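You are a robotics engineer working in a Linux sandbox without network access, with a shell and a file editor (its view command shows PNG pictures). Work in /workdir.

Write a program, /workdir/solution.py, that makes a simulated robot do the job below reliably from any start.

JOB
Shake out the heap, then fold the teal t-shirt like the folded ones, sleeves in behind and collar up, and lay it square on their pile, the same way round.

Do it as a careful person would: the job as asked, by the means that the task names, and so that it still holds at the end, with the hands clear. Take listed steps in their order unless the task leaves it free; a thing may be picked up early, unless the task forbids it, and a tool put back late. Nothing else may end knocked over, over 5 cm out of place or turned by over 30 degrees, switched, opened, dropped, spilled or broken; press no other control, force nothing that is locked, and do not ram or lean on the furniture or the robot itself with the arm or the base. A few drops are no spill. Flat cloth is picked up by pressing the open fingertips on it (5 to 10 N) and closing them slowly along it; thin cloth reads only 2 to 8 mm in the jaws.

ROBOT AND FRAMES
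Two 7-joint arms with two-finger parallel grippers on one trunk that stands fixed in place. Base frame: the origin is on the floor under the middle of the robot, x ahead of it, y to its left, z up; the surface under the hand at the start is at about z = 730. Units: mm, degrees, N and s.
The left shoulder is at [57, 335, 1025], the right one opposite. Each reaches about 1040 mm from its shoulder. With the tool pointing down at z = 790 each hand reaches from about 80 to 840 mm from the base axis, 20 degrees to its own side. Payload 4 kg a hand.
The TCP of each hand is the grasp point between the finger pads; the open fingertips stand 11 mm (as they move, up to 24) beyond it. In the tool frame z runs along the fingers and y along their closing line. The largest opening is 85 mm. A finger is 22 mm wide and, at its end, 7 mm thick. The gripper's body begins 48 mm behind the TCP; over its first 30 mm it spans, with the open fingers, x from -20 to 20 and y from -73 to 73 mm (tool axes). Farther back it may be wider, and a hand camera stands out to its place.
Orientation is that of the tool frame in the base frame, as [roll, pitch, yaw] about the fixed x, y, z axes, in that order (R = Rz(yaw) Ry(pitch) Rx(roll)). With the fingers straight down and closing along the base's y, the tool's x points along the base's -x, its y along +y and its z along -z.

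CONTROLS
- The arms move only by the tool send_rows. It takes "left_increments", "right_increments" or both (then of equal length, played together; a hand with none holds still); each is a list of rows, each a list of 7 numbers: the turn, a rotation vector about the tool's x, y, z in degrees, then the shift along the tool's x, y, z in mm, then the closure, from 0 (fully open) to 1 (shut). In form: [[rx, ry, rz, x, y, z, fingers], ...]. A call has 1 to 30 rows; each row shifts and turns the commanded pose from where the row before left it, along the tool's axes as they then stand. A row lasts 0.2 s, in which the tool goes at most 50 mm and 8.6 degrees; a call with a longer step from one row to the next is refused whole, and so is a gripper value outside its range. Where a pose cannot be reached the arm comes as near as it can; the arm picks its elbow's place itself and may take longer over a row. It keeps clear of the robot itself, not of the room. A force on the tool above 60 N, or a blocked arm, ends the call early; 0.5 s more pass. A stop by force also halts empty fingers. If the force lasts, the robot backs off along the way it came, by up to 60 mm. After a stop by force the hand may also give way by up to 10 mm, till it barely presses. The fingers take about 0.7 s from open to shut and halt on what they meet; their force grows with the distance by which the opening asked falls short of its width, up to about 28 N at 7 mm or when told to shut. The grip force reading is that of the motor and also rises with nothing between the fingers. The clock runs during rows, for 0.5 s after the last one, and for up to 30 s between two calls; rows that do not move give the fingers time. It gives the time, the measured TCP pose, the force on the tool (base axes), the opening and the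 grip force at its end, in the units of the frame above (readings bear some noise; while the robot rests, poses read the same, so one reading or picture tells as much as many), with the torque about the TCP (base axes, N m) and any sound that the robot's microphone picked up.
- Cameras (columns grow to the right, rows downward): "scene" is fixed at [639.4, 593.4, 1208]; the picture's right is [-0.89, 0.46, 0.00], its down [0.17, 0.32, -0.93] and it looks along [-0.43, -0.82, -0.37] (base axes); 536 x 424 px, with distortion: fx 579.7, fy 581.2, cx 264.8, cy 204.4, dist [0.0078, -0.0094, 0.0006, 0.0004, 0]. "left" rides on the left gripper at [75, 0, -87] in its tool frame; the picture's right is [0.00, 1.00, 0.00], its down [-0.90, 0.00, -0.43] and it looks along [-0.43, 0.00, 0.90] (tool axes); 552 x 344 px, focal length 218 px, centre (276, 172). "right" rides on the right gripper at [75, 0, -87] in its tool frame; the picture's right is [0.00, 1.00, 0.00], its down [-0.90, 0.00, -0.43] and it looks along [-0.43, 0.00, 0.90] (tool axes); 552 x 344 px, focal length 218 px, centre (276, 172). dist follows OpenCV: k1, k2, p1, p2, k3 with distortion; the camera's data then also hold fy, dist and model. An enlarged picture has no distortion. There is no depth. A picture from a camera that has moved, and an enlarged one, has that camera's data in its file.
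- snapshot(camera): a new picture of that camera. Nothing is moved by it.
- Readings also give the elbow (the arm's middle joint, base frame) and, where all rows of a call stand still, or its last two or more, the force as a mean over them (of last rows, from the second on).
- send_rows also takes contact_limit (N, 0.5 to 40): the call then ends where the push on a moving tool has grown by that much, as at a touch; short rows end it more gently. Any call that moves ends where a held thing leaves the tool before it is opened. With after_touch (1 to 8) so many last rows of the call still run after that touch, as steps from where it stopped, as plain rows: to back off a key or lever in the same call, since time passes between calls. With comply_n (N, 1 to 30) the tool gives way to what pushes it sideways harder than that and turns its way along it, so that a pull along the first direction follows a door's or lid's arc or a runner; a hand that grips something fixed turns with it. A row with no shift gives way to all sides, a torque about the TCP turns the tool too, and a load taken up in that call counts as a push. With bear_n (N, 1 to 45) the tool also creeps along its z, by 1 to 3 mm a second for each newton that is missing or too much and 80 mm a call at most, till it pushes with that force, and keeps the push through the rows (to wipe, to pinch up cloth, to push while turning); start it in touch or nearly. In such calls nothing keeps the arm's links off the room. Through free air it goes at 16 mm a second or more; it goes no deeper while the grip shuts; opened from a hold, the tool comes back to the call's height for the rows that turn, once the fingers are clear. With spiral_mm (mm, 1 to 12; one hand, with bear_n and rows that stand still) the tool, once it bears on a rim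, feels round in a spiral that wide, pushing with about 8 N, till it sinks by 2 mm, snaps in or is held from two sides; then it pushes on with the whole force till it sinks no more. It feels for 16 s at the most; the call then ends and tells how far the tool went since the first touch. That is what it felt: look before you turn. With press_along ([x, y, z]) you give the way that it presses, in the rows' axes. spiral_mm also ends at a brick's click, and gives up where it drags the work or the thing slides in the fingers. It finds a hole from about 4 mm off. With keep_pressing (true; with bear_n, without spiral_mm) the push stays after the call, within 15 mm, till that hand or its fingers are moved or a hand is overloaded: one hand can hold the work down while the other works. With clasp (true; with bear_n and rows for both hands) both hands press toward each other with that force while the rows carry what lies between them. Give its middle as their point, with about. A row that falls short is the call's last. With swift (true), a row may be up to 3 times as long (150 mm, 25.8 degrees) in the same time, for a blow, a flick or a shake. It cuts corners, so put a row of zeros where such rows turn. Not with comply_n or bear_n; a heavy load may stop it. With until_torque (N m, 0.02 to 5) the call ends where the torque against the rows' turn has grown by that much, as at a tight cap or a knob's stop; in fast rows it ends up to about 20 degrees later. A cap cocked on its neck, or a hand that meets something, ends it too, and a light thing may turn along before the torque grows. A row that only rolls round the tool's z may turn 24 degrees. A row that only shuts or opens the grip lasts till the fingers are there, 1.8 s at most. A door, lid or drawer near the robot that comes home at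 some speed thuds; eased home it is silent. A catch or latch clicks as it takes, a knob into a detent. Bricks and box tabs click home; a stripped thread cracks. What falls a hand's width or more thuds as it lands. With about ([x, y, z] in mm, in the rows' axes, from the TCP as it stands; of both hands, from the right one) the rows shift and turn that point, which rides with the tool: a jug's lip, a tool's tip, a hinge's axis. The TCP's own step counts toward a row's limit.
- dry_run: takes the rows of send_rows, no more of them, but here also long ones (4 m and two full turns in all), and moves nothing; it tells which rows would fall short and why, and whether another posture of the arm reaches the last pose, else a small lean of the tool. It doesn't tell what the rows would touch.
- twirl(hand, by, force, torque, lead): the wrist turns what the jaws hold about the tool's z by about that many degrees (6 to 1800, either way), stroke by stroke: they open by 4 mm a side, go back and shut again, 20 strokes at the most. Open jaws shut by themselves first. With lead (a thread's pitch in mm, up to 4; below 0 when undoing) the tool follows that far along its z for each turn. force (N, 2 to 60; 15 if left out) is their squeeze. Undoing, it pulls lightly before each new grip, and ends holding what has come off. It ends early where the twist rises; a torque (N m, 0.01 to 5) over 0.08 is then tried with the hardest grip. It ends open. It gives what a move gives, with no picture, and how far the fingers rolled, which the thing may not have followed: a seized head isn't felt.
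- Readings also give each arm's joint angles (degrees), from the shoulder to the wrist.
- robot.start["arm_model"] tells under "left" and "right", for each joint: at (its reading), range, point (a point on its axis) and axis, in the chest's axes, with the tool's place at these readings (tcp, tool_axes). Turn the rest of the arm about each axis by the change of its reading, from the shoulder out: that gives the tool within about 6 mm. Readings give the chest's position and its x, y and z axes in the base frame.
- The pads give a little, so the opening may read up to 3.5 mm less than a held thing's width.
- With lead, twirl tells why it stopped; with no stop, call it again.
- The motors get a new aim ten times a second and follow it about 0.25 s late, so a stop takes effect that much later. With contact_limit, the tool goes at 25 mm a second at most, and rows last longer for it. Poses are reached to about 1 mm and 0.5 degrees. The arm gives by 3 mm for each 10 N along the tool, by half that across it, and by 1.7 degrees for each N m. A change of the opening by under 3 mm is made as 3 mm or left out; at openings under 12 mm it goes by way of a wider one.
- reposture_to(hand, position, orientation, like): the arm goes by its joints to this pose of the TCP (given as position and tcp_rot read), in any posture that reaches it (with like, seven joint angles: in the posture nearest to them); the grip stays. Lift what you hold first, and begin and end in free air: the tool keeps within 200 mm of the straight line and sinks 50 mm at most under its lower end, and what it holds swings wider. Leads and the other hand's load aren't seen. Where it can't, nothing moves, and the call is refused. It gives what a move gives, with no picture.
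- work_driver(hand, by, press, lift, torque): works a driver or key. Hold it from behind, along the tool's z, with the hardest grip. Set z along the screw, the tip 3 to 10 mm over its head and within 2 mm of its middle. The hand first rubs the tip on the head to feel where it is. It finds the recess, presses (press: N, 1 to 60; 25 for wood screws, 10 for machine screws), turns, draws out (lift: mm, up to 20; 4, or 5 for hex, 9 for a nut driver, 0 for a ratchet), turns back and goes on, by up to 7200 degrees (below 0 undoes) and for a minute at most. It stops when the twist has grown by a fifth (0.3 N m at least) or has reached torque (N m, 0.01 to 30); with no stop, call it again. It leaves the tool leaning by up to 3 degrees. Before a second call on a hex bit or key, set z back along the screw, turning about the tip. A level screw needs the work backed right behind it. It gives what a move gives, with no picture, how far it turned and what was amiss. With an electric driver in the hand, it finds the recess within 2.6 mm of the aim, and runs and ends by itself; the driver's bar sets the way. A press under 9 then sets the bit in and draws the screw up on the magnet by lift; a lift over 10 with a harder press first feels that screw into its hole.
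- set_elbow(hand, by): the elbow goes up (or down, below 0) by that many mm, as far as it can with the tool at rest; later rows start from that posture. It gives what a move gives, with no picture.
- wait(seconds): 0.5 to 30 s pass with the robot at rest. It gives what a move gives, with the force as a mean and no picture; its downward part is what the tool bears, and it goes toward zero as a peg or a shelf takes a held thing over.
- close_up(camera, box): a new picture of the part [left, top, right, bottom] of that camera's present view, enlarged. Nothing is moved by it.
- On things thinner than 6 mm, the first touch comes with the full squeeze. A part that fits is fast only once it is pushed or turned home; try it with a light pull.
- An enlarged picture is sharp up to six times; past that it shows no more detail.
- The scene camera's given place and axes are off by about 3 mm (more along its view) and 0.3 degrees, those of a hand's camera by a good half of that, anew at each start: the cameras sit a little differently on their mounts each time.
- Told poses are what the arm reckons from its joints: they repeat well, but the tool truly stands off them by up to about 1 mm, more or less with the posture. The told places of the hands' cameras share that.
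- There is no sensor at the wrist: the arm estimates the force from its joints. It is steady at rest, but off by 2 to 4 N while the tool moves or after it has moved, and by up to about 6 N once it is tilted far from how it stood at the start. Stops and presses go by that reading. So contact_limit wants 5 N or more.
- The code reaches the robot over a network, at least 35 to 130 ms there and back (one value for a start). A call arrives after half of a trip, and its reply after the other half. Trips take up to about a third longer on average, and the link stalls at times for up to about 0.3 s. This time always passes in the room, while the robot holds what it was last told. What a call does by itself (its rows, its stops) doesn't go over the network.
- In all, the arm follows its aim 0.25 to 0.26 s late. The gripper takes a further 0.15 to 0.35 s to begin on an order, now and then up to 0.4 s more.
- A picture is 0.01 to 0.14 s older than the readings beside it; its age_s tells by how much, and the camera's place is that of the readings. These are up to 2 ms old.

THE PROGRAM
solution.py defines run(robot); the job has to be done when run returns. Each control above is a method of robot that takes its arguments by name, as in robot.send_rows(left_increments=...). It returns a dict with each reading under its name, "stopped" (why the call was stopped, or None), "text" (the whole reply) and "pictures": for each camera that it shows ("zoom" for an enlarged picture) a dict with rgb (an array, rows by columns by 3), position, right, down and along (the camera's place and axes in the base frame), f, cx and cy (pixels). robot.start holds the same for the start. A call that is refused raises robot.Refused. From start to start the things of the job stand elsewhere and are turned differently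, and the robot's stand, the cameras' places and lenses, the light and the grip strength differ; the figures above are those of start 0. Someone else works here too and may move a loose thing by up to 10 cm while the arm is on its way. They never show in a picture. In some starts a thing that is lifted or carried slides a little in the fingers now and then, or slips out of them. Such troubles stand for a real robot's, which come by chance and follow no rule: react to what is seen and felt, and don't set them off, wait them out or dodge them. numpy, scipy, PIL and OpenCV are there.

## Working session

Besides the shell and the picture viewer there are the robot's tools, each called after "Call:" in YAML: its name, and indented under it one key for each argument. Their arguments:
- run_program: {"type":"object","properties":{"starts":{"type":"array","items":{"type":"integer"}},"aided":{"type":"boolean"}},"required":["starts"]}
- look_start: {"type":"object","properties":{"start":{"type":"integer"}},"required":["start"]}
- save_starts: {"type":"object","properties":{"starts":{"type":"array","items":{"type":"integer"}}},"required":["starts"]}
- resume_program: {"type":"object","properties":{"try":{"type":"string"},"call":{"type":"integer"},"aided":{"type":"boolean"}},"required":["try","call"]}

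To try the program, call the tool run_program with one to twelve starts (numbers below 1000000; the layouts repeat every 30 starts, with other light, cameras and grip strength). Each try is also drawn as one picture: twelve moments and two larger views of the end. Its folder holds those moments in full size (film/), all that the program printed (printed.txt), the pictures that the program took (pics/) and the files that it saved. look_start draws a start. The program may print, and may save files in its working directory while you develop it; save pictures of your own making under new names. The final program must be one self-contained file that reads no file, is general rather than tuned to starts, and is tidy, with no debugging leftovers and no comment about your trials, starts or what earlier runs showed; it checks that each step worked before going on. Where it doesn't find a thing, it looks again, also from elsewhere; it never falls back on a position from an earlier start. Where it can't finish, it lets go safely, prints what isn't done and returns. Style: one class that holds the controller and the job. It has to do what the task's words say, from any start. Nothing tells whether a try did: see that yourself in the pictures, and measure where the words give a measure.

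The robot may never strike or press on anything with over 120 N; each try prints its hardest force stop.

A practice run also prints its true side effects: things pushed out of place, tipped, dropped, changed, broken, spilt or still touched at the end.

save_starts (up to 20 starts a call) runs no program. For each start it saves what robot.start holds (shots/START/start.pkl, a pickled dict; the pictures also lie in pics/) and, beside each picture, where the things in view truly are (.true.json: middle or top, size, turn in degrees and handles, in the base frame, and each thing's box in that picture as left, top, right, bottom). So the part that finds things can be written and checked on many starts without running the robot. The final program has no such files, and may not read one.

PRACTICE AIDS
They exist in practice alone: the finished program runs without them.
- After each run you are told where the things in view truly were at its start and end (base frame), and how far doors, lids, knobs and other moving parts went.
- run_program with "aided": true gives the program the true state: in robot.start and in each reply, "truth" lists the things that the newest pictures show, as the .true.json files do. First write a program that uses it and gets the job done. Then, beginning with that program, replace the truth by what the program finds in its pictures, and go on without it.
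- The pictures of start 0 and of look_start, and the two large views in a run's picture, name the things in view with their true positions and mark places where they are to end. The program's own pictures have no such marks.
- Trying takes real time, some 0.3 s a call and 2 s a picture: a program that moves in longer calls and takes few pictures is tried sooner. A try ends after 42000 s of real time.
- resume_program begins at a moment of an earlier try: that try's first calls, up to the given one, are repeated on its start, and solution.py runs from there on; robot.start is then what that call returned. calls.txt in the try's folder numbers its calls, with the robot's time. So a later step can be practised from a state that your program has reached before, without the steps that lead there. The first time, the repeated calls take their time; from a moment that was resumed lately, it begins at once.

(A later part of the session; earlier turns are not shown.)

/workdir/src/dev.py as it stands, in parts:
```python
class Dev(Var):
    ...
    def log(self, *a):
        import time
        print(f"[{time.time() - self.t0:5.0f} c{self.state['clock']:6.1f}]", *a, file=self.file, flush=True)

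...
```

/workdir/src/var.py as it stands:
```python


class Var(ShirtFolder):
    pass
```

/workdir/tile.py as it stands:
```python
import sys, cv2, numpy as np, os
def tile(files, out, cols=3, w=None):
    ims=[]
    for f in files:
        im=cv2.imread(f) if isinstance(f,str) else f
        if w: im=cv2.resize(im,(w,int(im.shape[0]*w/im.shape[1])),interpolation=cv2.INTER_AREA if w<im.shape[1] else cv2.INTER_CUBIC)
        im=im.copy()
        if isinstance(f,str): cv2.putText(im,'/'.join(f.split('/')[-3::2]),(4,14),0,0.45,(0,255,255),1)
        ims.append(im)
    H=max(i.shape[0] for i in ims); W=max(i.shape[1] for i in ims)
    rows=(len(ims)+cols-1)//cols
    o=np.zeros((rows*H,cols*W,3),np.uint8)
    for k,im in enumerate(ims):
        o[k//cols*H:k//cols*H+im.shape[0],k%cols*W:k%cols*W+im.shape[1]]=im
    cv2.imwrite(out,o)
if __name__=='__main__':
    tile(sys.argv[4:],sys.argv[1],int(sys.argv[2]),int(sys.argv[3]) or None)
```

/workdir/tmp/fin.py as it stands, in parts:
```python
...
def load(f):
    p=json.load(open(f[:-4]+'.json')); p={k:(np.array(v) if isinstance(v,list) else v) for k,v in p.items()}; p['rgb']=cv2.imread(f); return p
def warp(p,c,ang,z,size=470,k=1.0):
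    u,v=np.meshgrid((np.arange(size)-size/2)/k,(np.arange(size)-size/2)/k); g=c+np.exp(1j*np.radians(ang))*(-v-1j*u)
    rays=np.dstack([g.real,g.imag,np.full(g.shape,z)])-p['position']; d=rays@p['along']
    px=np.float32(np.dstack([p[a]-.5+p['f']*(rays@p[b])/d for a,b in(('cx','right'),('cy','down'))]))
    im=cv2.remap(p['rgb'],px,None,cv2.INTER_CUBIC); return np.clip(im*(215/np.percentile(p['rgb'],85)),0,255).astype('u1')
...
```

View /workdir/tmp/a.png

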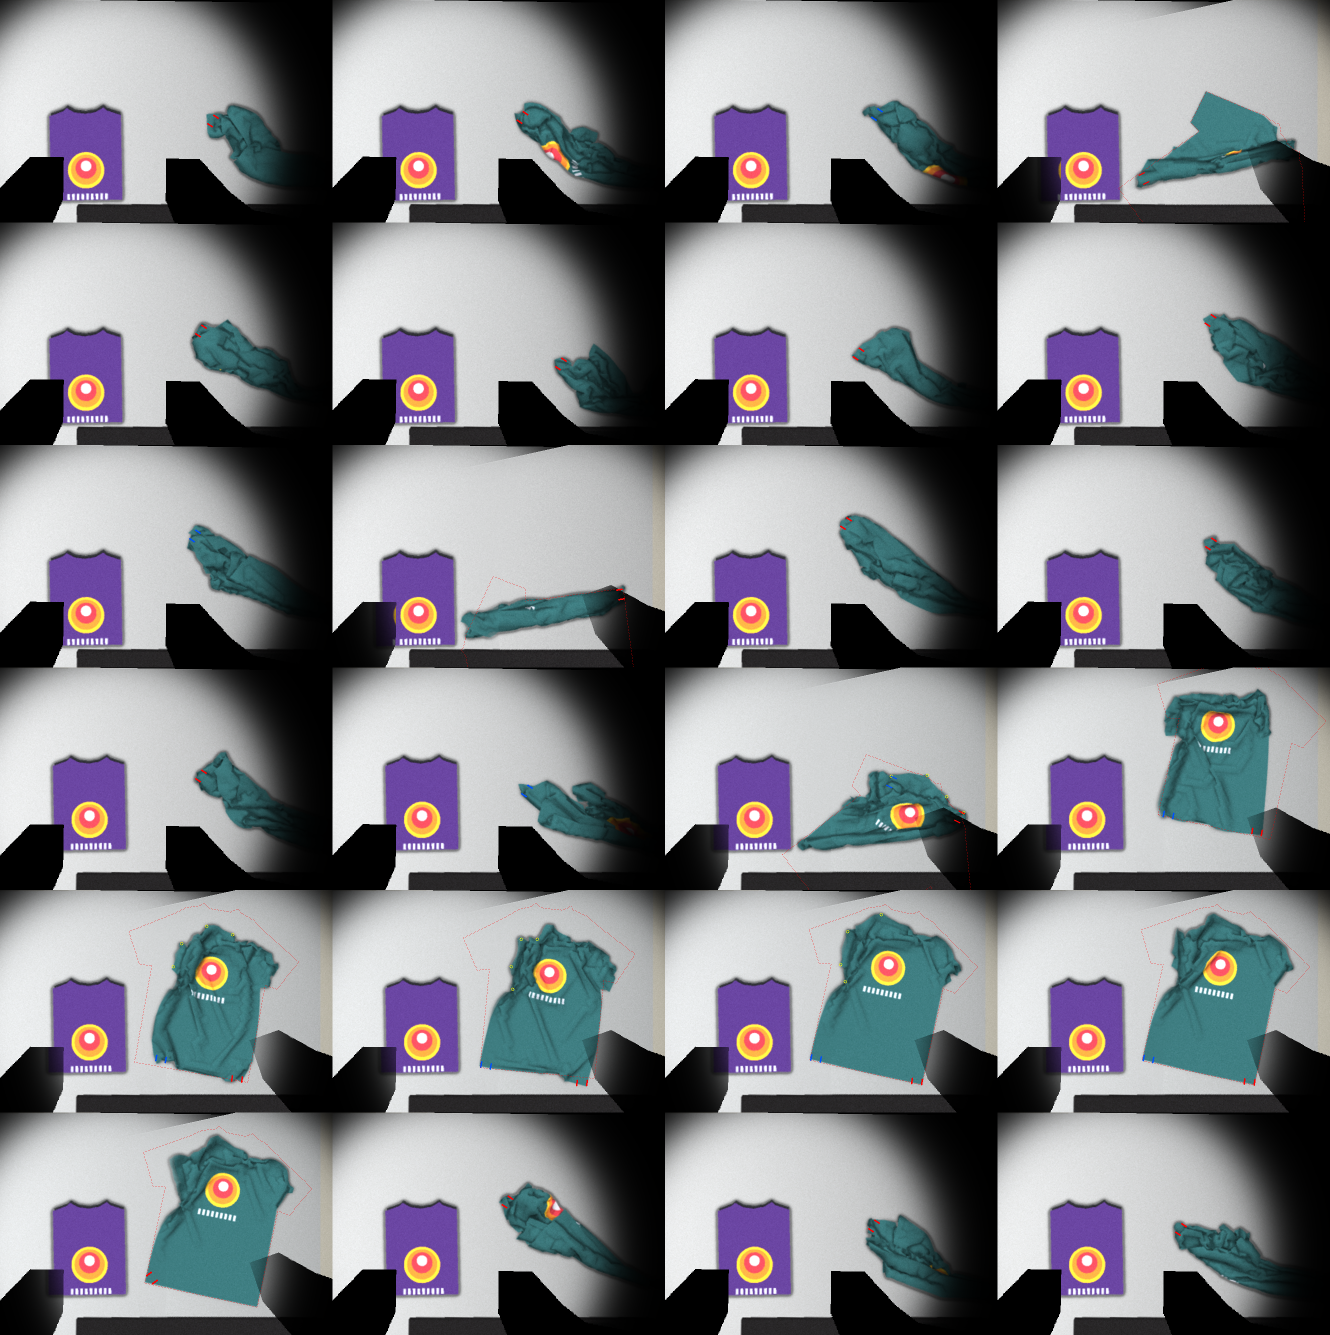

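```bash
cd /workdir/sim; cat fl.py | head -30; (CLS=Real timeout 300 python3 fl.py "[33]"); grep -E ">>|XX|pile:|strip|first|second|taut|Error" /workdir/tmp/sim/33/log.txt | cut -c1-170 | grep -v -E "pinch|hang_and" | head -24; cd ..; cat src/main.py src/var.py src/dev.py > solution.py; python3 -c "import solution"
```

```text
from go import *
def prep(r,s):
    r.lay_flat(np.array([650,-100])+r.rs.uniform(-10,10,2),-12+r.rs.uniform(-3,3),True); s.collar_way=1+0j; s.lay_heap_out=s.shake_out; G['MOST_STEPS']=4; s.work()
for n in eval(sys.argv[1]): episode(n,prep=prep,heap=False,cloth=dict(bend=11))
33 {'ok': False, 'edges': [-9.0, 6.0, -28.0, 30.0], 'neck': [134.0, 19.0], 'up': 0.96, 'top': 1.0, 'wob': 39, 'zmax': 814, 't': 150, 'awake': 33, 'calls': 38} 32s []
[    1 c  11.9] >> shake_out 
[    1 c  11.9] >> fold_first_side ((919-163j),)
[    1 c  11.9] first: widths [230. 232.] length 606
[    4 c  32.4] taut from 617 at 660
[    8 c  52.1] >> fold_second_side 
[    9 c  52.1] second: width 134 stray 8 neck -7 True
[   11 c  71.6] taut from 628 at 660
[   15 c  89.0] >> lay_on_pile 
[   15 c  89.0] strip: widths [136. 136.] slants [ 0.    -0.008] strays [3. 2.] crease -82
[   27 c 127.6] >> check_pile 
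[   28 c 133.9] pile: x -11 -3 R [151. 155. 159. 157. 155. 151. 149. 144.] L [137. 149. 149. 145. 145. 147. 143. 142.]
[   28 c 133.9] >> pat (-1, array([ 85, 131]))
[   32 c 150.4] pile: x -7 -1 R [153. 157. 165. 165. 157. 155. 151. 144.] L [135. 149. 157. 149. 145. 145. 143. 142.]
```

Call:
run_program:
  starts: [12,13,14,15,16,17,18,19,20,21,22,23]
  aided: true

```text
start 12: the program ran to its end; ended at 301 s after 130 calls; force stops 0; side effects: none; picture: runs/012_start12/film.png
truly, at the start (base frame, mm): teal t-shirt middle [446.0, 8.0, 774.0], its own corners (two of the hem, then the upper outer ends) [[540.0, 15.0, 733.0], [436.0, -11.0, 732.0], [527.0, 133.0, 742.0], [515.0, -52.0, 731.0]], the middle of its top edge [337.0, 39.0, 734.0], 12% lying open; folded purple t-shirt middle [477.0, 464.0, 759.0], turned -93.0 degrees
truly, at the end (base frame, mm): teal t-shirt middle [464.0, 443.0, 782.0], its own corners (two of the hem, then the upper outer ends) [[602.0, 466.0, 773.0], [606.0, 314.0, 771.0], [522.0, 521.0, 775.0], [507.0, 411.0, 783.0]], the middle of its top edge [650.0, 445.0, 771.0], 29% lying open

start 13: the program ran to its end; ended at 305 s after 127 calls; force stops 0; side effects: none; picture: runs/012_start13/film.png
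truly, at the start (base frame, mm): teal t-shirt middle [430.0, 29.0, 784.0], its own corners (two of the hem, then the upper outer ends) [[348.0, 68.0, 732.0], [373.0, 50.0, 732.0], [342.0, -20.0, 756.0], [353.0, -13.0, 731.0]], the middle of its top edge [460.0, 19.0, 817.0], 10% lying open; folded purple t-shirt middle [432.0, 460.0, 759.0], turned -83.0 degrees; folded grey t-shirt middle [447.0, 473.0, 739.0], turned -86.0 degrees
truly, at the end (base frame, mm): teal t-shirt middle [432.0, 446.0, 783.0], its own corners (two of the hem, then the upper outer ends) [[567.0, 448.0, 773.0], [576.0, 413.0, 773.0], [479.0, 490.0, 778.0], [500.0, 429.0, 784.0]], the middle of its top edge [634.0, 434.0, 768.0], 28% lying open

start 14: the program ran to its end; ended at 362 s after 142 calls; force stops 0; side effects: none; picture: runs/012_start14/film.png
truly, at the start (base frame, mm): teal t-shirt middle [430.0, 53.0, 774.0], its own corners (two of the hem, then the upper outer ends) [[336.0, 45.0, 733.0], [440.0, 71.0, 732.0], [349.0, -72.0, 742.0], [361.0, 112.0, 731.0]], the middle of its top edge [539.0, 21.0, 734.0], 12% lying open; folded purple t-shirt middle [507.0, 475.0, 759.0], turned -70.0 degrees; folded grey t-shirt middle [517.0, 480.0, 739.0], turned -72.0 degrees
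truly, at the end (base frame, mm): teal t-shirt middle [505.0, 462.0, 781.0], its own corners (two of the hem, then the upper outer ends) [[634.0, 511.0, 782.0], [661.0, 448.0, 779.0], [578.0, 497.0, 788.0], [572.0, 407.0, 783.0]], the middle of its top edge [668.0, 527.0, 771.0], 28% lying open

start 15: the program ran to its end; ended at 312 s after 125 calls; force stops 0; side effects: none; picture: runs/012_start15/film.png
truly, at the start (base frame, mm): teal t-shirt middle [430.0, 28.0, 784.0], its own corners (two of the hem, then the upper outer ends) [[348.0, 67.0, 732.0], [373.0, 50.0, 732.0], [342.0, -20.0, 756.0], [353.0, -13.0, 731.0]], the middle of its top edge [460.0, 19.0, 817.0], 10% lying open; folded purple t-shirt middle [494.0, 388.0, 759.0], turned -88.0 degrees; folded grey t-shirt middle [511.0, 393.0, 739.0], turned -91.0 degrees
truly, at the end (base frame, mm): teal t-shirt middle [498.0, 382.0, 784.0], its own corners (two of the hem, then the upper outer ends) [[620.0, 372.0, 773.0], [632.0, 333.0, 773.0], [557.0, 416.0, 778.0], [554.0, 343.0, 785.0]], the middle of its top edge [698.0, 390.0, 770.0], 29% lying open

start 16: the program ran to its end; ended at 548 s after 212 calls; force stops 0; side effects: none; picture: runs/012_start16/film.png
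truly, at the start (base frame, mm): teal t-shirt middle [430.0, 53.0, 774.0], its own corners (two of the hem, then the upper outer ends) [[336.0, 45.0, 733.0], [440.0, 71.0, 732.0], [349.0, -73.0, 742.0], [361.0, 112.0, 731.0]], the middle of its top edge [539.0, 21.0, 734.0], 12% lying open; folded purple t-shirt middle [430.0, 422.0, 759.0], turned -82.0 degrees; folded grey t-shirt middle [444.0, 436.0, 739.0], turned -85.0 degrees
truly, at the end (base frame, mm): teal t-shirt middle [429.0, 418.0, 783.0], its own corners (two of the hem, then the upper outer ends) [[577.0, 439.0, 774.0], [556.0, 335.0, 781.0], [486.0, 480.0, 785.0], [501.0, 359.0, 788.0]], the middle of its top edge [603.0, 451.0, 771.0], 27% lying open

start 17: the program ran to its end; ended at 483 s after 163 calls; force stops 2, the hardest at 118 N; side effects: none; picture: runs/012_start17/film.png
truly, at the start (base frame, mm): teal t-shirt middle [430.0, 53.0, 774.0], its own corners (two of the hem, then the upper outer ends) [[336.0, 45.0, 733.0], [440.0, 71.0, 732.0], [349.0, -72.0, 742.0], [361.0, 112.0, 731.0]], the middle of its top edge [539.0, 21.0, 734.0], 12% lying open; folded purple t-shirt middle [458.0, 455.0, 759.0], turned -75.0 degrees; folded grey t-shirt middle [469.0, 465.0, 739.0], turned -77.0 degrees
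truly, at the end (base frame, mm): teal t-shirt middle [480.0, -107.0, 737.0], its own corners (two of the hem, then the upper outer ends) [[802.0, -386.0, 732.0], [777.0, 58.0, 732.0], [383.0, 114.0, 741.0], [324.0, -361.0, 747.0]], the middle of its top edge [281.0, -39.0, 741.0], 78% lying open

start 18: the program ran to its end; ended at 327 s after 144 calls; force stops 0; side effects: none; picture: runs/012_start18/film.png
truly, at the start (base frame, mm): teal t-shirt middle [430.0, 53.0, 774.0], its own corners (two of the hem, then the upper outer ends) [[336.0, 45.0, 733.0], [440.0, 71.0, 732.0], [349.0, -72.0, 742.0], [361.0, 112.0, 731.0]], the middle of its top edge [539.0, 21.0, 734.0], 12% lying open; folded purple t-shirt middle [506.0, 417.0, 759.0], turned -70.0 degrees; folded grey t-shirt middle [517.0, 423.0, 739.0], turned -73.0 degrees
truly, at the end (base frame, mm): teal t-shirt middle [512.0, 412.0, 783.0], its own corners (two of the hem, then the upper outer ends) [[646.0, 462.0, 773.0], [663.0, 384.0, 775.0], [560.0, 464.0, 779.0], [550.0, 427.0, 782.0]], the middle of its top edge [694.0, 481.0, 788.0], 29% lying open

start 19: the program ran to its end; ended at 359 s after 150 calls; force stops 0; side effects: none; picture: runs/012_start19/film.png
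truly, at the start (base frame, mm): teal t-shirt middle [446.0, 32.0, 784.0], its own corners (two of the hem, then the upper outer ends) [[528.0, -7.0, 732.0], [503.0, 10.0, 732.0], [534.0, 80.0, 756.0], [523.0, 73.0, 731.0]], the middle of its top edge [416.0, 41.0, 817.0], 10% lying open; folded purple t-shirt middle [406.0, 495.0, 759.0], turned -86.0 degrees
truly, at the end (base frame, mm): teal t-shirt middle [398.0, 494.0, 784.0], its own corners (two of the hem, then the upper outer ends) [[535.0, 506.0, 774.0], [542.0, 457.0, 774.0], [438.0, 473.0, 789.0], [453.0, 463.0, 785.0]], the middle of its top edge [600.0, 499.0, 785.0], 28% lying open

start 20: the program ran to its end; ended at 316 s after 129 calls; force stops 0; side effects: none; picture: runs/012_start20/film.png
truly, at the start (base frame, mm): teal t-shirt middle [430.0, 29.0, 784.0], its own corners (two of the hem, then the upper outer ends) [[348.0, 68.0, 732.0], [373.0, 50.0, 732.0], [342.0, -20.0, 756.0], [353.0, -13.0, 731.0]], the middle of its top edge [460.0, 19.0, 817.0], 10% lying open; folded purple t-shirt middle [516.0, 516.0, 759.0], turned -70.0 degrees; folded grey t-shirt middle [526.0, 521.0, 739.0], turned -73.0 degrees
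truly, at the end (base frame, mm): teal t-shirt middle [503.0, 502.0, 782.0], its own corners (two of the hem, then the upper outer ends) [[629.0, 542.0, 773.0], [664.0, 487.0, 774.0], [529.0, 574.0, 779.0], [565.0, 489.0, 782.0]], the middle of its top edge [698.0, 566.0, 775.0], 29% lying open

start 21: the program ran to its end; ended at 298 s after 127 calls; force stops 0; side effects: none; picture: runs/012_start21/film.png
truly, at the start (base frame, mm): teal t-shirt middle [446.0, 32.0, 784.0], its own corners (two of the hem, then the upper outer ends) [[528.0, -7.0, 732.0], [503.0, 11.0, 732.0], [534.0, 80.0, 756.0], [523.0, 73.0, 731.0]], the middle of its top edge [416.0, 42.0, 817.0], 10% lying open; folded purple t-shirt middle [462.0, 501.0, 759.0], turned -96.0 degrees; folded grey t-shirt middle [478.0, 499.0, 739.0], turned -99.0 degrees
truly, at the end (base frame, mm): teal t-shirt middle [448.0, 498.0, 785.0], its own corners (two of the hem, then the upper outer ends) [[575.0, 465.0, 773.0], [559.0, 431.0, 777.0], [491.0, 507.0, 789.0], [499.0, 445.0, 795.0]], the middle of its top edge [647.0, 458.0, 777.0], 28% lying open

start 22: the program ran to its end; ended at 17 s after 5 calls; force stops 0; side effects: none; picture: runs/012_start22/film.png
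truly, at the start (base frame, mm): teal t-shirt middle [430.0, 28.0, 784.0], its own corners (two of the hem, then the upper outer ends) [[348.0, 67.0, 732.0], [373.0, 50.0, 732.0], [342.0, -20.0, 756.0], [353.0, -13.0, 731.0]], the middle of its top edge [460.0, 19.0, 817.0], 10% lying open; folded purple t-shirt middle [475.0, 404.0, 759.0], turned -102.0 degrees; folded grey t-shirt middle [490.0, 408.0, 739.0], turned -105.0 degrees
truly, at the end (base frame, mm): teal t-shirt middle [430.0, 28.0, 784.0], its own corners (two of the hem, then the upper outer ends) [[348.0, 67.0, 732.0], [373.0, 50.0, 732.0], [342.0, -20.0, 756.0], [353.0, -13.0, 731.0]], the middle of its top edge [460.0, 19.0, 817.0], 10% lying open

start 23: the program ran to its end; ended at 295 s after 128 calls; force stops 0; side effects: none; picture: runs/012_start23/film.png
truly, at the start (base frame, mm): teal t-shirt middle [446.0, 7.0, 774.0], its own corners (two of the hem, then the upper outer ends) [[540.0, 15.0, 733.0], [436.0, -11.0, 732.0], [527.0, 133.0, 742.0], [515.0, -52.0, 731.0]], the middle of its top edge [337.0, 39.0, 734.0], 12% lying open; folded purple t-shirt middle [457.0, 446.0, 759.0], turned -101.0 degrees; folded grey t-shirt middle [472.0, 449.0, 739.0], turned -104.0 degrees
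truly, at the end (base frame, mm): teal t-shirt middle [451.0, 441.0, 781.0], its own corners (two of the hem, then the upper outer ends) [[592.0, 419.0, 778.0], [560.0, 294.0, 769.0], [520.0, 419.0, 785.0], [493.0, 362.0, 789.0]], the middle of its top edge [629.0, 435.0, 771.0], 28% lying open
```

```bash
cd /workdir; for s in 12 13 14 15 16 17 18 19 20 21 22 23; do echo == $s; grep -E "choices|XX|pile:|strip|first:|second:|taut|Error|end$" runs/012_start$s/log.txt | cut -c1-175 | tail -12; done; tail -20 runs/012_start22/log.txt | cut -c1-200
```

```text
== 12
[    0 c   0.0] choices {'W': 134, 'PRESS': 8, 'LONGEST': 660, 'HEMSPAN': 404}
[ 1675 c  69.7] taut from 713 at 800
[ 3235 c 162.9] first: widths [231. 233.] length 617
[ 3689 c 183.1] taut from 628 at 660
[ 3978 c 203.6] second: width 140 stray 8 neck -8 True
[ 4327 c 226.6] taut from 662 at 677
[ 4554 c 245.8] strip: widths [132. 132.] slants [-0.007 -0.001] strays [ 4. 10.] crease -76
[ 5670 c 284.3] pile: x 7 4 R [137. 150. 152. 153. 155. 157. 160. 164.] L [136. 134. 131. 127. 130. 128. 128. 125.]
[ 5851 c 300.9] pile: x 4 4 R [135. 144. 146. 146. 147. 149. 146. 146.] L [140. 138. 137. 135. 136. 136. 136. 135.]
[ 5851 c 300.9] end
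== 13
[    0 c   0.0] choices {'W': 130, 'PRESS': 16, 'LONGEST': 685, 'HEMSPAN': 420}
[ 1926 c  71.7] taut from 679 at 766
[ 3686 c 166.8] first: widths [222. 224.] length 627
[ 4037 c 192.6] taut from 638 at 677
[ 4286 c 214.0] second: width 134 stray 4 neck -13 True
[ 4740 c 237.5] taut from 614 at 663
[ 5005 c 255.9] strip: widths [124. 128.] slants [-0.021 -0.021] strays [16. 18.] crease -74
[ 5856 c 291.2] pile: x 10 23 R [131. 141. 148. 151. 155. 158. 159. 165.] L [ 91. 129. 128. 124. 123. 120. 120. 117.]
[ 5995 c 305.2] pile: x 11 22 R [127. 135. 142. 143. 149. 150. 150. 155.] L [109. 135. 134. 131. 129. 128. 128. 125.]
[ 5995 c 305.2] end
== 14
[    0 c   0.0] choices {'W': 130, 'PRESS': 8, 'LONGEST': 685, 'HEMSPAN': 420}
[ 1574 c  64.6] taut from 691 at 747
[ 3759 c 139.4] taut from 608 at 722
[ 4796 c 192.7] first: widths [230. 232.] length 0
[ 5613 c 230.9] first: widths [237. 236.] length 613
[ 5936 c 254.5] taut from 624 at 672
[ 6169 c 274.7] second: width 133 stray 12 neck -12 True
[ 6360 c 295.8] taut from 646 at 672
[ 6475 c 314.1] strip: widths [129. 124.] slants [-0.005 -0.015] strays [5. 6.] crease -74
[ 7089 c 349.2] pile: x 1 8 R [125. 131. 138. 145. 150. 156. 161. 171.] L [115. 125. 122. 122. 120. 120. 119. 117.]
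[ 7236 c 362.3] pile: x 2 7 R [121. 127. 133. 139. 145. 150. 154. 160.] L [123. 130. 127. 127. 126. 126. 126. 124.]
[ 7236 c 362.3] end
== 15
[    0 c   0.0] choices {'W': 134, 'PRESS': 8, 'LONGEST': 660, 'HEMSPAN': 420}
[ 1845 c  71.8] taut from 662 at 748
[ 3539 c 170.8] first: widths [241. 236.] length 629
[ 3895 c 197.0] taut from 640 at 660
[ 4132 c 217.9] second: width 138 stray 9 neck -8 True
[ 4524 c 240.7] taut from 618 at 660
[ 4770 c 258.4] strip: widths [128. 132.] slants [-0.014 -0.017] strays [15. 14.] crease -78
[ 5765 c 297.3] pile: x 12 29 R [123. 138. 145. 148. 149. 152. 153. 152.] L [117. 134. 133. 130. 127. 126. 127. 126.]
[ 5913 c 312.1] pile: x 12 27 R [121. 136. 141. 146. 151. 150. 147. 140.] L [133. 136. 137. 136. 133. 132. 133. 132.]
[ 5913 c 312.1] end
== 16
[ 1787 c  72.4] taut from 654 at 730
[ 3969 c 151.4] taut from 682 at 800
[ 6279 c 228.2] taut from 658 at 749
[ 8098 c 322.2] taut from 736 at 800
[ 9222 c 411.1] first: widths [232. 232.] length 606
[ 9600 c 431.6] taut from 617 at 643
[ 9772 c 452.9] second: width 144 stray 10 neck -14 True
[ 9979 c 475.2] taut from 652 at 667
[10133 c 495.1] strip: widths [127. 130.] slants [-0.02  -0.006] strays [9. 6.] crease -73
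[10679 c 534.0] pile: x 7 9 R [123. 131. 132. 139. 145. 148. 159. 152.] L [117. 124. 123. 125. 126. 127. 130. 133.]
[10780 c 547.7] pile: x 7 8 R [117. 125. 126. 131. 136. 143. 149. 142.] L [125. 130. 131. 132. 134. 137. 138. 141.]
[10780 c 547.7] end
== 17
[    0 c   0.0] choices {'W': 134, 'PRESS': 16, 'LONGEST': 660, 'HEMSPAN': 404}
[ 1845 c  69.3] taut from 667 at 786
[ 6745 c 304.0] taut from 654 at 733
[ 8744 c 421.7] taut from 688 at 764
    raise TimeoutError
TimeoutError
[ 9626 c 482.6] end
== 18
[    0 c   0.0] choices {'W': 130, 'PRESS': 16, 'LONGEST': 660, 'HEMSPAN': 420}
[ 1982 c  70.8] taut from 650 at 749
[ 4379 c 196.5] first: widths [212. 228.] length 621
[ 4820 c 215.8] taut from 632 at 660
[ 5135 c 235.8] second: width 134 stray 3 neck 18 True
[ 5586 c 258.1] taut from 599 at 660
[ 5828 c 275.8] strip: widths [137. 139.] slants [ 0.022 -0.021] strays [ 8. 10.] crease -64
[ 6436 c 314.1] pile: x 12 30 R [150. 153. 148. 149. 152. 154. 160. 154.] L [123. 130. 128. 131. 130. 131. 129. 127.]
[ 6559 c 326.5] pile: x 12 30 R [142. 142. 139. 140. 143. 144. 146. 145.] L [134. 140. 138. 140. 140. 140. 139. 136.]
[ 6559 c 326.5] end
== 19
[    0 c   0.0] choices {'W': 130, 'PRESS': 8, 'LONGEST': 685, 'HEMSPAN': 404}
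[ 1889 c  68.2] taut from 680 at 723
[ 4016 c 145.0] taut from 683 at 751
[ 5924 c 236.2] first: widths [228. 228.] length 623
[ 6261 c 258.0] taut from 634 at 676
[ 6419 c 278.4] second: width 133 stray 4 neck -8 True
[ 6668 c 301.6] taut from 608 at 685
[ 6859 c 320.8] strip: widths [125. 129.] slants [-0.019 -0.01 ] strays [ 9. 18.] crease -66
[ 7490 c 358.8] pile: x 7 17 R [129. 131. 135. 132. 134. 136. 141. 143.] L [143. 141. 139. 135. 135. 132. 130. 126.]
[ 7490 c 358.8] end
== 20
[    0 c   0.0] choices {'W': 130, 'PRESS': 16, 'LONGEST': 685, 'HEMSPAN': 404}
[ 1844 c  70.6] taut from 661 at 770
[ 3738 c 174.9] first: widths [233. 237.] length 617
[ 4128 c 202.0] taut from 628 at 666
[ 4415 c 223.1] second: width 132 stray 12 neck -14 True
[ 4831 c 245.6] taut from 619 at 685
[ 5053 c 263.1] strip: widths [134. 133.] slants [ 0.01  -0.008] strays [ 3. 12.] crease -71
[ 6011 c 301.7] pile: x 8 20 R [143. 148. 146. 148. 153. 157. 157. 152.] L [139. 139. 137. 136. 136. 137. 138. 137.]
[ 6140 c 315.4] pile: x 5 18 R [141. 144. 144. 143. 146. 148. 146. 142.] L [141. 143. 141. 142. 142. 143. 143. 144.]
[ 6140 c 315.4] end
== 21
[    0 c   0.0] choices {'W': 130, 'PRESS': 8, 'LONGEST': 685, 'HEMSPAN': 404}
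[ 1567 c  64.6] taut from 707 at 800
[ 3384 c 161.3] first: widths [237. 232.] length 624
[ 3857 c 188.4] taut from 635 at 685
[ 4107 c 209.3] second: width 134 stray 10 neck -6 True
[ 4419 c 231.4] taut from 606 at 685
[ 4675 c 248.8] strip: widths [128. 124.] slants [-0.011 -0.021] strays [ 4. 15.] crease -67
[ 5541 c 282.9] pile: x 1 8 R [135. 138. 141. 146. 151. 150. 149. 144.] L [142. 137. 132. 130. 130. 131. 130. 122.]
[ 5713 c 297.8] pile: x 0 8 R [129. 134. 137. 142. 143. 142. 145. 142.] L [150. 144. 138. 135. 135. 133. 134. 125.]
[ 5713 c 297.8] end
== 22
[    0 c   0.0] choices {'W': 130, 'PRESS': 16, 'LONGEST': 660, 'HEMSPAN': 404}
TypeError: 'NoneType' object is not subscriptable
[   35 c  16.6] end
== 23
[    0 c   0.0] choices {'W': 130, 'PRESS': 8, 'LONGEST': 685, 'HEMSPAN': 404}
[ 1672 c  66.4] taut from 687 at 775
[ 3422 c 161.8] first: widths [230. 233.] length 621
[ 3832 c 182.6] taut from 632 at 658
[ 4091 c 203.1] second: width 133 stray 12 neck -12 True
[ 4454 c 225.8] taut from 641 at 675
[ 4730 c 243.0] strip: widths [127. 128.] slants [-0.017  0.016] strays [5. 3.] crease -70
[ 5672 c 279.1] pile: x -0 10 R [126. 133. 133. 144. 155. 161. 170. 160.] L [119. 137. 132. 131. 131. 132. 135. 137.]
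[ 5851 c 294.4] pile: x 0 10 R [122. 129. 129. 138. 149. 155. 157. 147.] L [125. 139. 135. 135. 137. 139. 145. 147.]
[ 5851 c 294.4] end
[    0 c   0.0] choices {'W': 130, 'PRESS': 16, 'LONGEST': 660, 'HEMSPAN': 404}
[   15 c   7.8] went left | l 409,330,1340 e-0,0,1 F2,2,2 w85.3 g0 q2,-6,3,62,-0,99,1 el-2,1,-1 | r 441,-131,1092 e-0,0,0 F-1,-0,1 w85.3 g0 q4,20,-35,78,11,86,142 el32,-50,-5
[   31 c  16.6] went right | l 410,330,1340 e-0,0,0 F2,1,3 w85.3 g0 q2,-6,3,62,-0,99,1 el-1,1,-1 | r 412,-81,1340 e-0,0,-0 F-0,-2,2 w85.3 g0 q37,6,3,50,-1,100,-18 el1,-1,1
[   35 c  16.6]    truth {'centre': [430.0, 28.0, 784.0], 'corners': [[348.0, -61.0, 759.0], [442.0, -81.0, 744.0], [515.0, 105.0, 843.0], [354.0, 142.0, 752.0]], 'top_z': 896.0, 'own_corners': [[348.
[   35 c  16.6] Traceback (most recent call last):
  File "solution.py", line 1054, in run
    job.work()
    ~~~~~~~~^^
  File "solution.py", line 864, in work
    self.find_pile()
    ~~~~~~~~~~~~~~^^
  File "solution.py", line 956, in find_pile
    self.log("   pile middle", np.round(self.pile[0] + self.pile[1] * (CREASE + LENGTH / 2)), round(heading(self.pile[1]), 1))
                                        ~~~~~~~~~^^^
TypeError: 'NoneType' object is not subscriptable

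[   35 c  16.6] end
```

```bash
cd /workdir; cat tmp/fin.py; ls runs/012_start12 runs/012_start12/pics runs/012_start12/film; cd sim; python3 es.py /workdir/tmp/es1.jsonl show
```

```text
import sys,glob,cv2,json,re,numpy as np
sys.path.insert(0,'/workdir')
from tile import tile
piles={int(k):v for k,v in json.load(open('/workdir/sim/piles.json')).items()}
def load(f):
    p=json.load(open(f[:-4]+'.json')); p={k:(np.array(v) if isinstance(v,list) else v) for k,v in p.items()}; p['rgb']=cv2.imread(f); return p
def warp(p,c,ang,z,size=470,k=1.0):
    u,v=np.meshgrid((np.arange(size)-size/2)/k,(np.arange(size)-size/2)/k); g=c+np.exp(1j*np.radians(ang))*(-v-1j*u)
    rays=np.dstack([g.real,g.imag,np.full(g.shape,z)])-p['position']; d=rays@p['along']
    px=np.float32(np.dstack([p[a]-.5+p['f']*(rays@p[b])/d for a,b in(('cx','right'),('cy','down'))]))
    im=cv2.remap(p['rgb'],px,None,cv2.INTER_CUBIC); return np.clip(im*(215/np.percentile(p['rgb'],85)),0,255).astype('u1')
if __name__=='__main__':
    run,ids=sys.argv[1],eval(sys.argv[2]); ims=[]
    for n in ids:
        d=f'runs/{run}_start{n}'; x,y,a=re.search(r'pile middle \((\d+)\+(\d+)j\) (\S+)',open(d+'/log.txt').read()).groups(); c=complex(int(x),int(y)); a=float(a)
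        for cam in('left','right'):
            f=sorted(glob.glob(d+f'/pics/*_{cam}.png'))[-1]; im=warp(load(f),c,a,785)
            cv2.rectangle(im,(235-139,235-178),(235+139,235+178),(0,0,255),1); cv2.putText(im,f'{n} {cam}',(3,14),0,.5,(0,0,255),1); ims.append(im)
    tile(ims,'tmp/a.png',4)
runs/012_start12:
calls.txt
dbg_01.png
dbg_02.png
dbg_03.png
dbg_04.png
dbg_05.png
dbg_06.png
dbg_07.png
dbg_08.png
dbg_09.png
dbg_10.png
dbg_11.png
film
film.png
log.txt
pics
printed.txt
solution.py

runs/012_start12/film:
00_0s.png
01_25s.png
02_56s.png
03_77s.png
04_95s.png
05_117s.png
06_139s.png
07_172s.png
08_204s.png
09_229s.png
10_265s.png
11_301s.png

runs/012_start12/pics:
000_left.json
000_left.png
000_right.json
000_right.png
000_scene.json
000_scene.png
005_left.json
005_left.png
006_right.json
006_right.png
007_scene.json
007_scene.png
015_left.json
015_left.png
025_left.json
025_left.png
040_left.json
040_left.png
041_right.json
041_right.png
042_scene.json
042_scene.png
052_scene.json
052_scene.png
061_left.json
061_left.png
062_right.json
062_right.png
063_scene.json
063_scene.png
076_left.json
076_left.png
077_right.json
077_right.png
078_scene.json
078_scene.png
084_left.json
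084_left.png
085_right.json
085_right.png
087_left.json
087_left.png
088_right.json
088_right.png
093_left.json
093_left.png
094_right.json
094_right.png
095_scene.json
095_scene.png
101_left.json
101_left.png
102_right.json
102_right.png
103_scene.json
103_scene.png
109_left.json
109_left.png
110_right.json
110_right.png
112_left.json
112_left.png
113_right.json
113_right.png
118_left.json
118_left.png
119_right.json
119_right.png
120_scene.json
120_scene.png
126_left.json
126_left.png
127_right.json
127_right.png
128_scene.json
128_scene.png
134_left.json
134_left.png
135_right.json
135_right.png
137_left.json
137_left.png
139_left.json
139_left.png
140_right.json
140_right.png
141_scene.json
141_scene.png
143_left.json
143_left.png
144_right.json
144_right.png
145_scene.json
145_scene.png
150_left.json
150_left.png
151_right.json
151_right.png
152_scene.json
152_scene.png
154_left.json
154_left.png
159_left.json
159_left.png
2319 [np.float64(36.7), np.float64(29.6), np.float64(27.3), np.float64(27.0), np.float64(25.9), np.float64(26.7), np.float64(24.6), np.float64(25.0), np.float64(24.9), np.float64(26.0), np.float64(23.9), np.float64(25.7), np.float64(24.4), np.float64(24.9), np.float64(25.0), np.float64(25.2), np.float64(27.2), np.float64(26.7), np.float64(23.5), np.float64(24.9), np.float64(25.0), np.float64(25.6), np.float64(24.7), np.float64(26.6)]
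dict(UIN=37,BACK=244,HB=81,H0=117,ROLL=460,LIFT=105,SKEW=16,X1=415,Y1=-104,A1=-54,Z1=96,X2=295,Y2=7,A2=-6,Z2=65,Y3=10,A3=-9,Z3=83,PULL=9,SPEED=417)
{'UIN': 6.0, 'BACK': 36.0, 'HB': 13.0, 'H0': 27.0, 'ROLL': 44.0, 'LIFT': 20.0, 'SKEW': 25.0, 'X1': 23.0, 'Y1': 33.0, 'A1': 11.0, 'Z1': 19.0, 'X2': 24.0, 'Y2': 24.0, 'A2': 11.0, 'Z2': 18.0, 'Y3': 11.0, 'A3': 4.0, 'Z3': 12.0, 'PULL': 3.0, 'SPEED': 44.0}
n {3: np.float64(25.3), 5: np.float64(26.2), 10: np.float64(26.6), 11: np.float64(26.0), 18: np.float64(27.4), 25: np.float64(20.6)}
lay {None: np.float64(21.7), 1: np.float64(31.5), 2: np.float64(22.3)}
bend {9: np.float64(22.9), 13: np.float64(27.0)}
```

```bash
cd /workdir; cat > tmp/fin2.py <<'E'
import sys; sys.path.insert(0,'/workdir/tmp'); sys.path.insert(0,'/workdir')
from fin import *
run,ids=sys.argv[1],eval(sys.argv[2]); ims=[]; back=eval(sys.argv[3]) if len(sys.argv)>3 else (-1,)
for n in ids:
    d=f'runs/{run}_start{n}'; x,y,a=re.search(r'pile middle \((\d+)\+(\d+)j\) (\S+)',open(d+'/log.txt').read()).groups(); c=complex(int(x),int(y)); a=float(a)
    for b in back:
        f=sorted(glob.glob(d+f'/pics/*_left.png'))[b]; im=warp(load(f),c,a,778,size=460)
        cv2.rectangle(im,(230-143,230-186),(230+143,230+186),(0,0,255),1); cv2.putText(im,f'{n} {f[-12:-9]}',(3,14),0,.5,(0,0,255),1); ims.append(im)
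tile(ims,'tmp/a.png',4)
E
python3 tmp/fin2.py 012 "[12,13,14,15,16,18,19,20,21,23]"; for s in 12 13 14 15 16 18 19 20 21 23; do grep truth runs/012_start$s/log.txt | tail -1 | cut -c20-420; done; grep truth runs/012_start12/log.txt | head -4 | cut -c20-500
```

```text
truth {'centre': [465.0, 436.0, 782.0], 'corners': [[300.0, 340.0, 783.0], [588.0, 272.0, 736.0], [635.0, 580.0, 776.0], [323.0, 605.0, 794.0]], 'top_z': 816.0, 'own_corners': [[603.0, 457.0, 773.0], [608.0, 304.0, 773.0], [525.0, 513.0, 775.0], [507.0, 403.0, 784.0]], 'lies_open': 0.29, 'neck': [651.0, 434.0, 771.0]}
truth {'centre': [434.0, 439.0, 783.0], 'corners': [[269.0, 559.0, 778.0], [281.0, 309.0, 781.0], [586.0, 305.0, 778.0], [583.0, 580.0, 778.0]], 'top_z': 818.0, 'own_corners': [[568.0, 438.0, 772.0], [577.0, 403.0, 774.0], [481.0, 482.0, 778.0], [501.0, 421.0, 784.0]], 'lies_open': 0.28, 'neck': [635.0, 424.0, 769.0]}
truth {'centre': [507.0, 457.0, 781.0], 'corners': [[316.0, 536.0, 784.0], [377.0, 306.0, 783.0], [700.0, 368.0, 792.0], [625.0, 631.0, 787.0]], 'top_z': 810.0, 'own_corners': [[636.0, 504.0, 783.0], [663.0, 441.0, 779.0], [581.0, 491.0, 788.0], [574.0, 401.0, 783.0]], 'lies_open': 0.28, 'neck': [671.0, 519.0, 771.0]}
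truth {'centre': [500.0, 377.0, 784.0], 'corners': [[341.0, 514.0, 776.0], [344.0, 259.0, 781.0], [658.0, 254.0, 793.0], [656.0, 515.0, 774.0]], 'top_z': 821.0, 'own_corners': [[621.0, 365.0, 773.0], [633.0, 325.0, 773.0], [559.0, 410.0, 779.0], [556.0, 337.0, 785.0]], 'lies_open': 0.29, 'neck': [699.0, 382.0, 771.0]}
truth {'centre': [431.0, 411.0, 783.0], 'corners': [[260.0, 521.0, 776.0], [295.0, 274.0, 778.0], [588.0, 303.0, 793.0], [575.0, 572.0, 781.0]], 'top_z': 807.0, 'own_corners': [[579.0, 430.0, 774.0], [557.0, 324.0, 779.0], [489.0, 472.0, 785.0], [502.0, 350.0, 788.0]], 'lies_open': 0.27, 'neck': [605.0, 442.0, 771.0]}
truth {'centre': [516.0, 403.0, 783.0], 'corners': [[318.0, 489.0, 777.0], [400.0, 224.0, 784.0], [702.0, 329.0, 799.0], [627.0, 585.0, 785.0]], 'top_z': 816.0, 'own_corners': [[649.0, 454.0, 773.0], [666.0, 376.0, 776.0], [563.0, 456.0, 779.0], [554.0, 418.0, 782.0]], 'lies_open': 0.29, 'neck': [696.0, 471.0, 789.0]}
truth {'centre': [398.0, 494.0, 784.0], 'corners': [[229.0, 627.0, 784.0], [251.0, 357.0, 784.0], [564.0, 365.0, 783.0], [566.0, 627.0, 786.0]], 'top_z': 819.0, 'own_corners': [[535.0, 506.0, 774.0], [542.0, 457.0, 774.0], [438.0, 473.0, 789.0], [453.0, 463.0, 785.0]], 'lies_open': 0.28, 'neck': [600.0, 499.0, 785.0]}
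truth {'centre': [506.0, 498.0, 783.0], 'corners': [[315.0, 588.0, 787.0], [413.0, 321.0, 782.0], [702.0, 427.0, 789.0], [605.0, 688.0, 777.0]], 'top_z': 815.0, 'own_corners': [[632.0, 536.0, 773.0], [667.0, 480.0, 774.0], [533.0, 570.0, 779.0], [569.0, 484.0, 782.0]], 'lies_open': 0.3, 'neck': [702.0, 558.0, 776.0]}
truth {'centre': [447.0, 493.0, 785.0], 'corners': [[277.0, 392.0, 783.0], [574.0, 335.0, 769.0], [636.0, 588.0, 790.0], [314.0, 667.0, 784.0]], 'top_z': 821.0, 'own_corners': [[574.0, 462.0, 773.0], [558.0, 428.0, 777.0], [489.0, 503.0, 789.0], [499.0, 441.0, 795.0]], 'lies_open': 0.29, 'neck': [646.0, 456.0, 777.0]}
truth {'centre': [450.0, 434.0, 782.0], 'corners': [[276.0, 354.0, 773.0], [572.0, 271.0, 789.0], [638.0, 542.0, 785.0], [328.0, 594.0, 790.0]], 'top_z': 809.0, 'own_corners': [[591.0, 409.0, 778.0], [562.0, 295.0, 771.0], [518.0, 411.0, 785.0], [490.0, 354.0, 789.0]], 'lies_open': 0.29, 'neck': [628.0, 424.0, 771.0]}
truth {'centre': [446.0, 8.0, 774.0], 'corners': [[338.0, 79.0, 740.0], [383.0, -68.0, 791.0], [536.0, -63.0, 733.0], [512.0, 153.0, 737.0]], 'top_z': 874.0, 'own_corners': [[540.0, 15.0, 733.0], [436.0, -11.0, 732.0], [527.0, 133.0, 742.0], [515.0, -52.0, 731.0]], 'lies_open': 0.12, 'neck': [337.0, 39.0, 734.0]}
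truth {'centre': [450.0, -32.0, 735.0], 'corners': [[228.0, 329.0, 744.0], [386.0, -422.0, 741.0], [701.0, -141.0, 732.0], [698.0, 203.0, 733.0]], 'top_z': 763.0, 'own_corners': [[577.0, 75.0, 736.0], [230.0, 328.0, 732.0], [705.0, 178.0, 731.0], [411.0, -412.0, 748.0]], 'lies_open': 0.61, 'neck': [639.0, -194.0, 732.0]}
truth {'centre': [465.0, -97.0, 736.0], 'corners': [[267.0, 164.0, 739.0], [258.0, -381.0, 741.0], [816.0, -308.0, 732.0], [778.0, 159.0, 735.0]], 'top_z': 768.0, 'own_corners': [[816.0, -308.0, 732.0], [758.0, 147.0, 731.0], [354.0, 166.0, 731.0], [317.0, -434.0, 732.0]], 'lies_open': 0.81, 'neck': [301.0, -93.0, 737.0]}
truth {'centre': [559.0, -72.0, 735.0], 'corners': [[286.0, 112.0, 736.0], [354.0, -365.0, 742.0], [935.0, -273.0, 741.0], [884.0, 180.0, 736.0]], 'top_z': 757.0, 'own_corners': [[934.0, -263.0, 732.0], [862.0, 181.0, 732.0], [336.0, 144.0, 745.0], [382.0, -306.0, 731.0]], 'lies_open': 0.9, 'neck': [250.0, -84.0, 732.0]}
```

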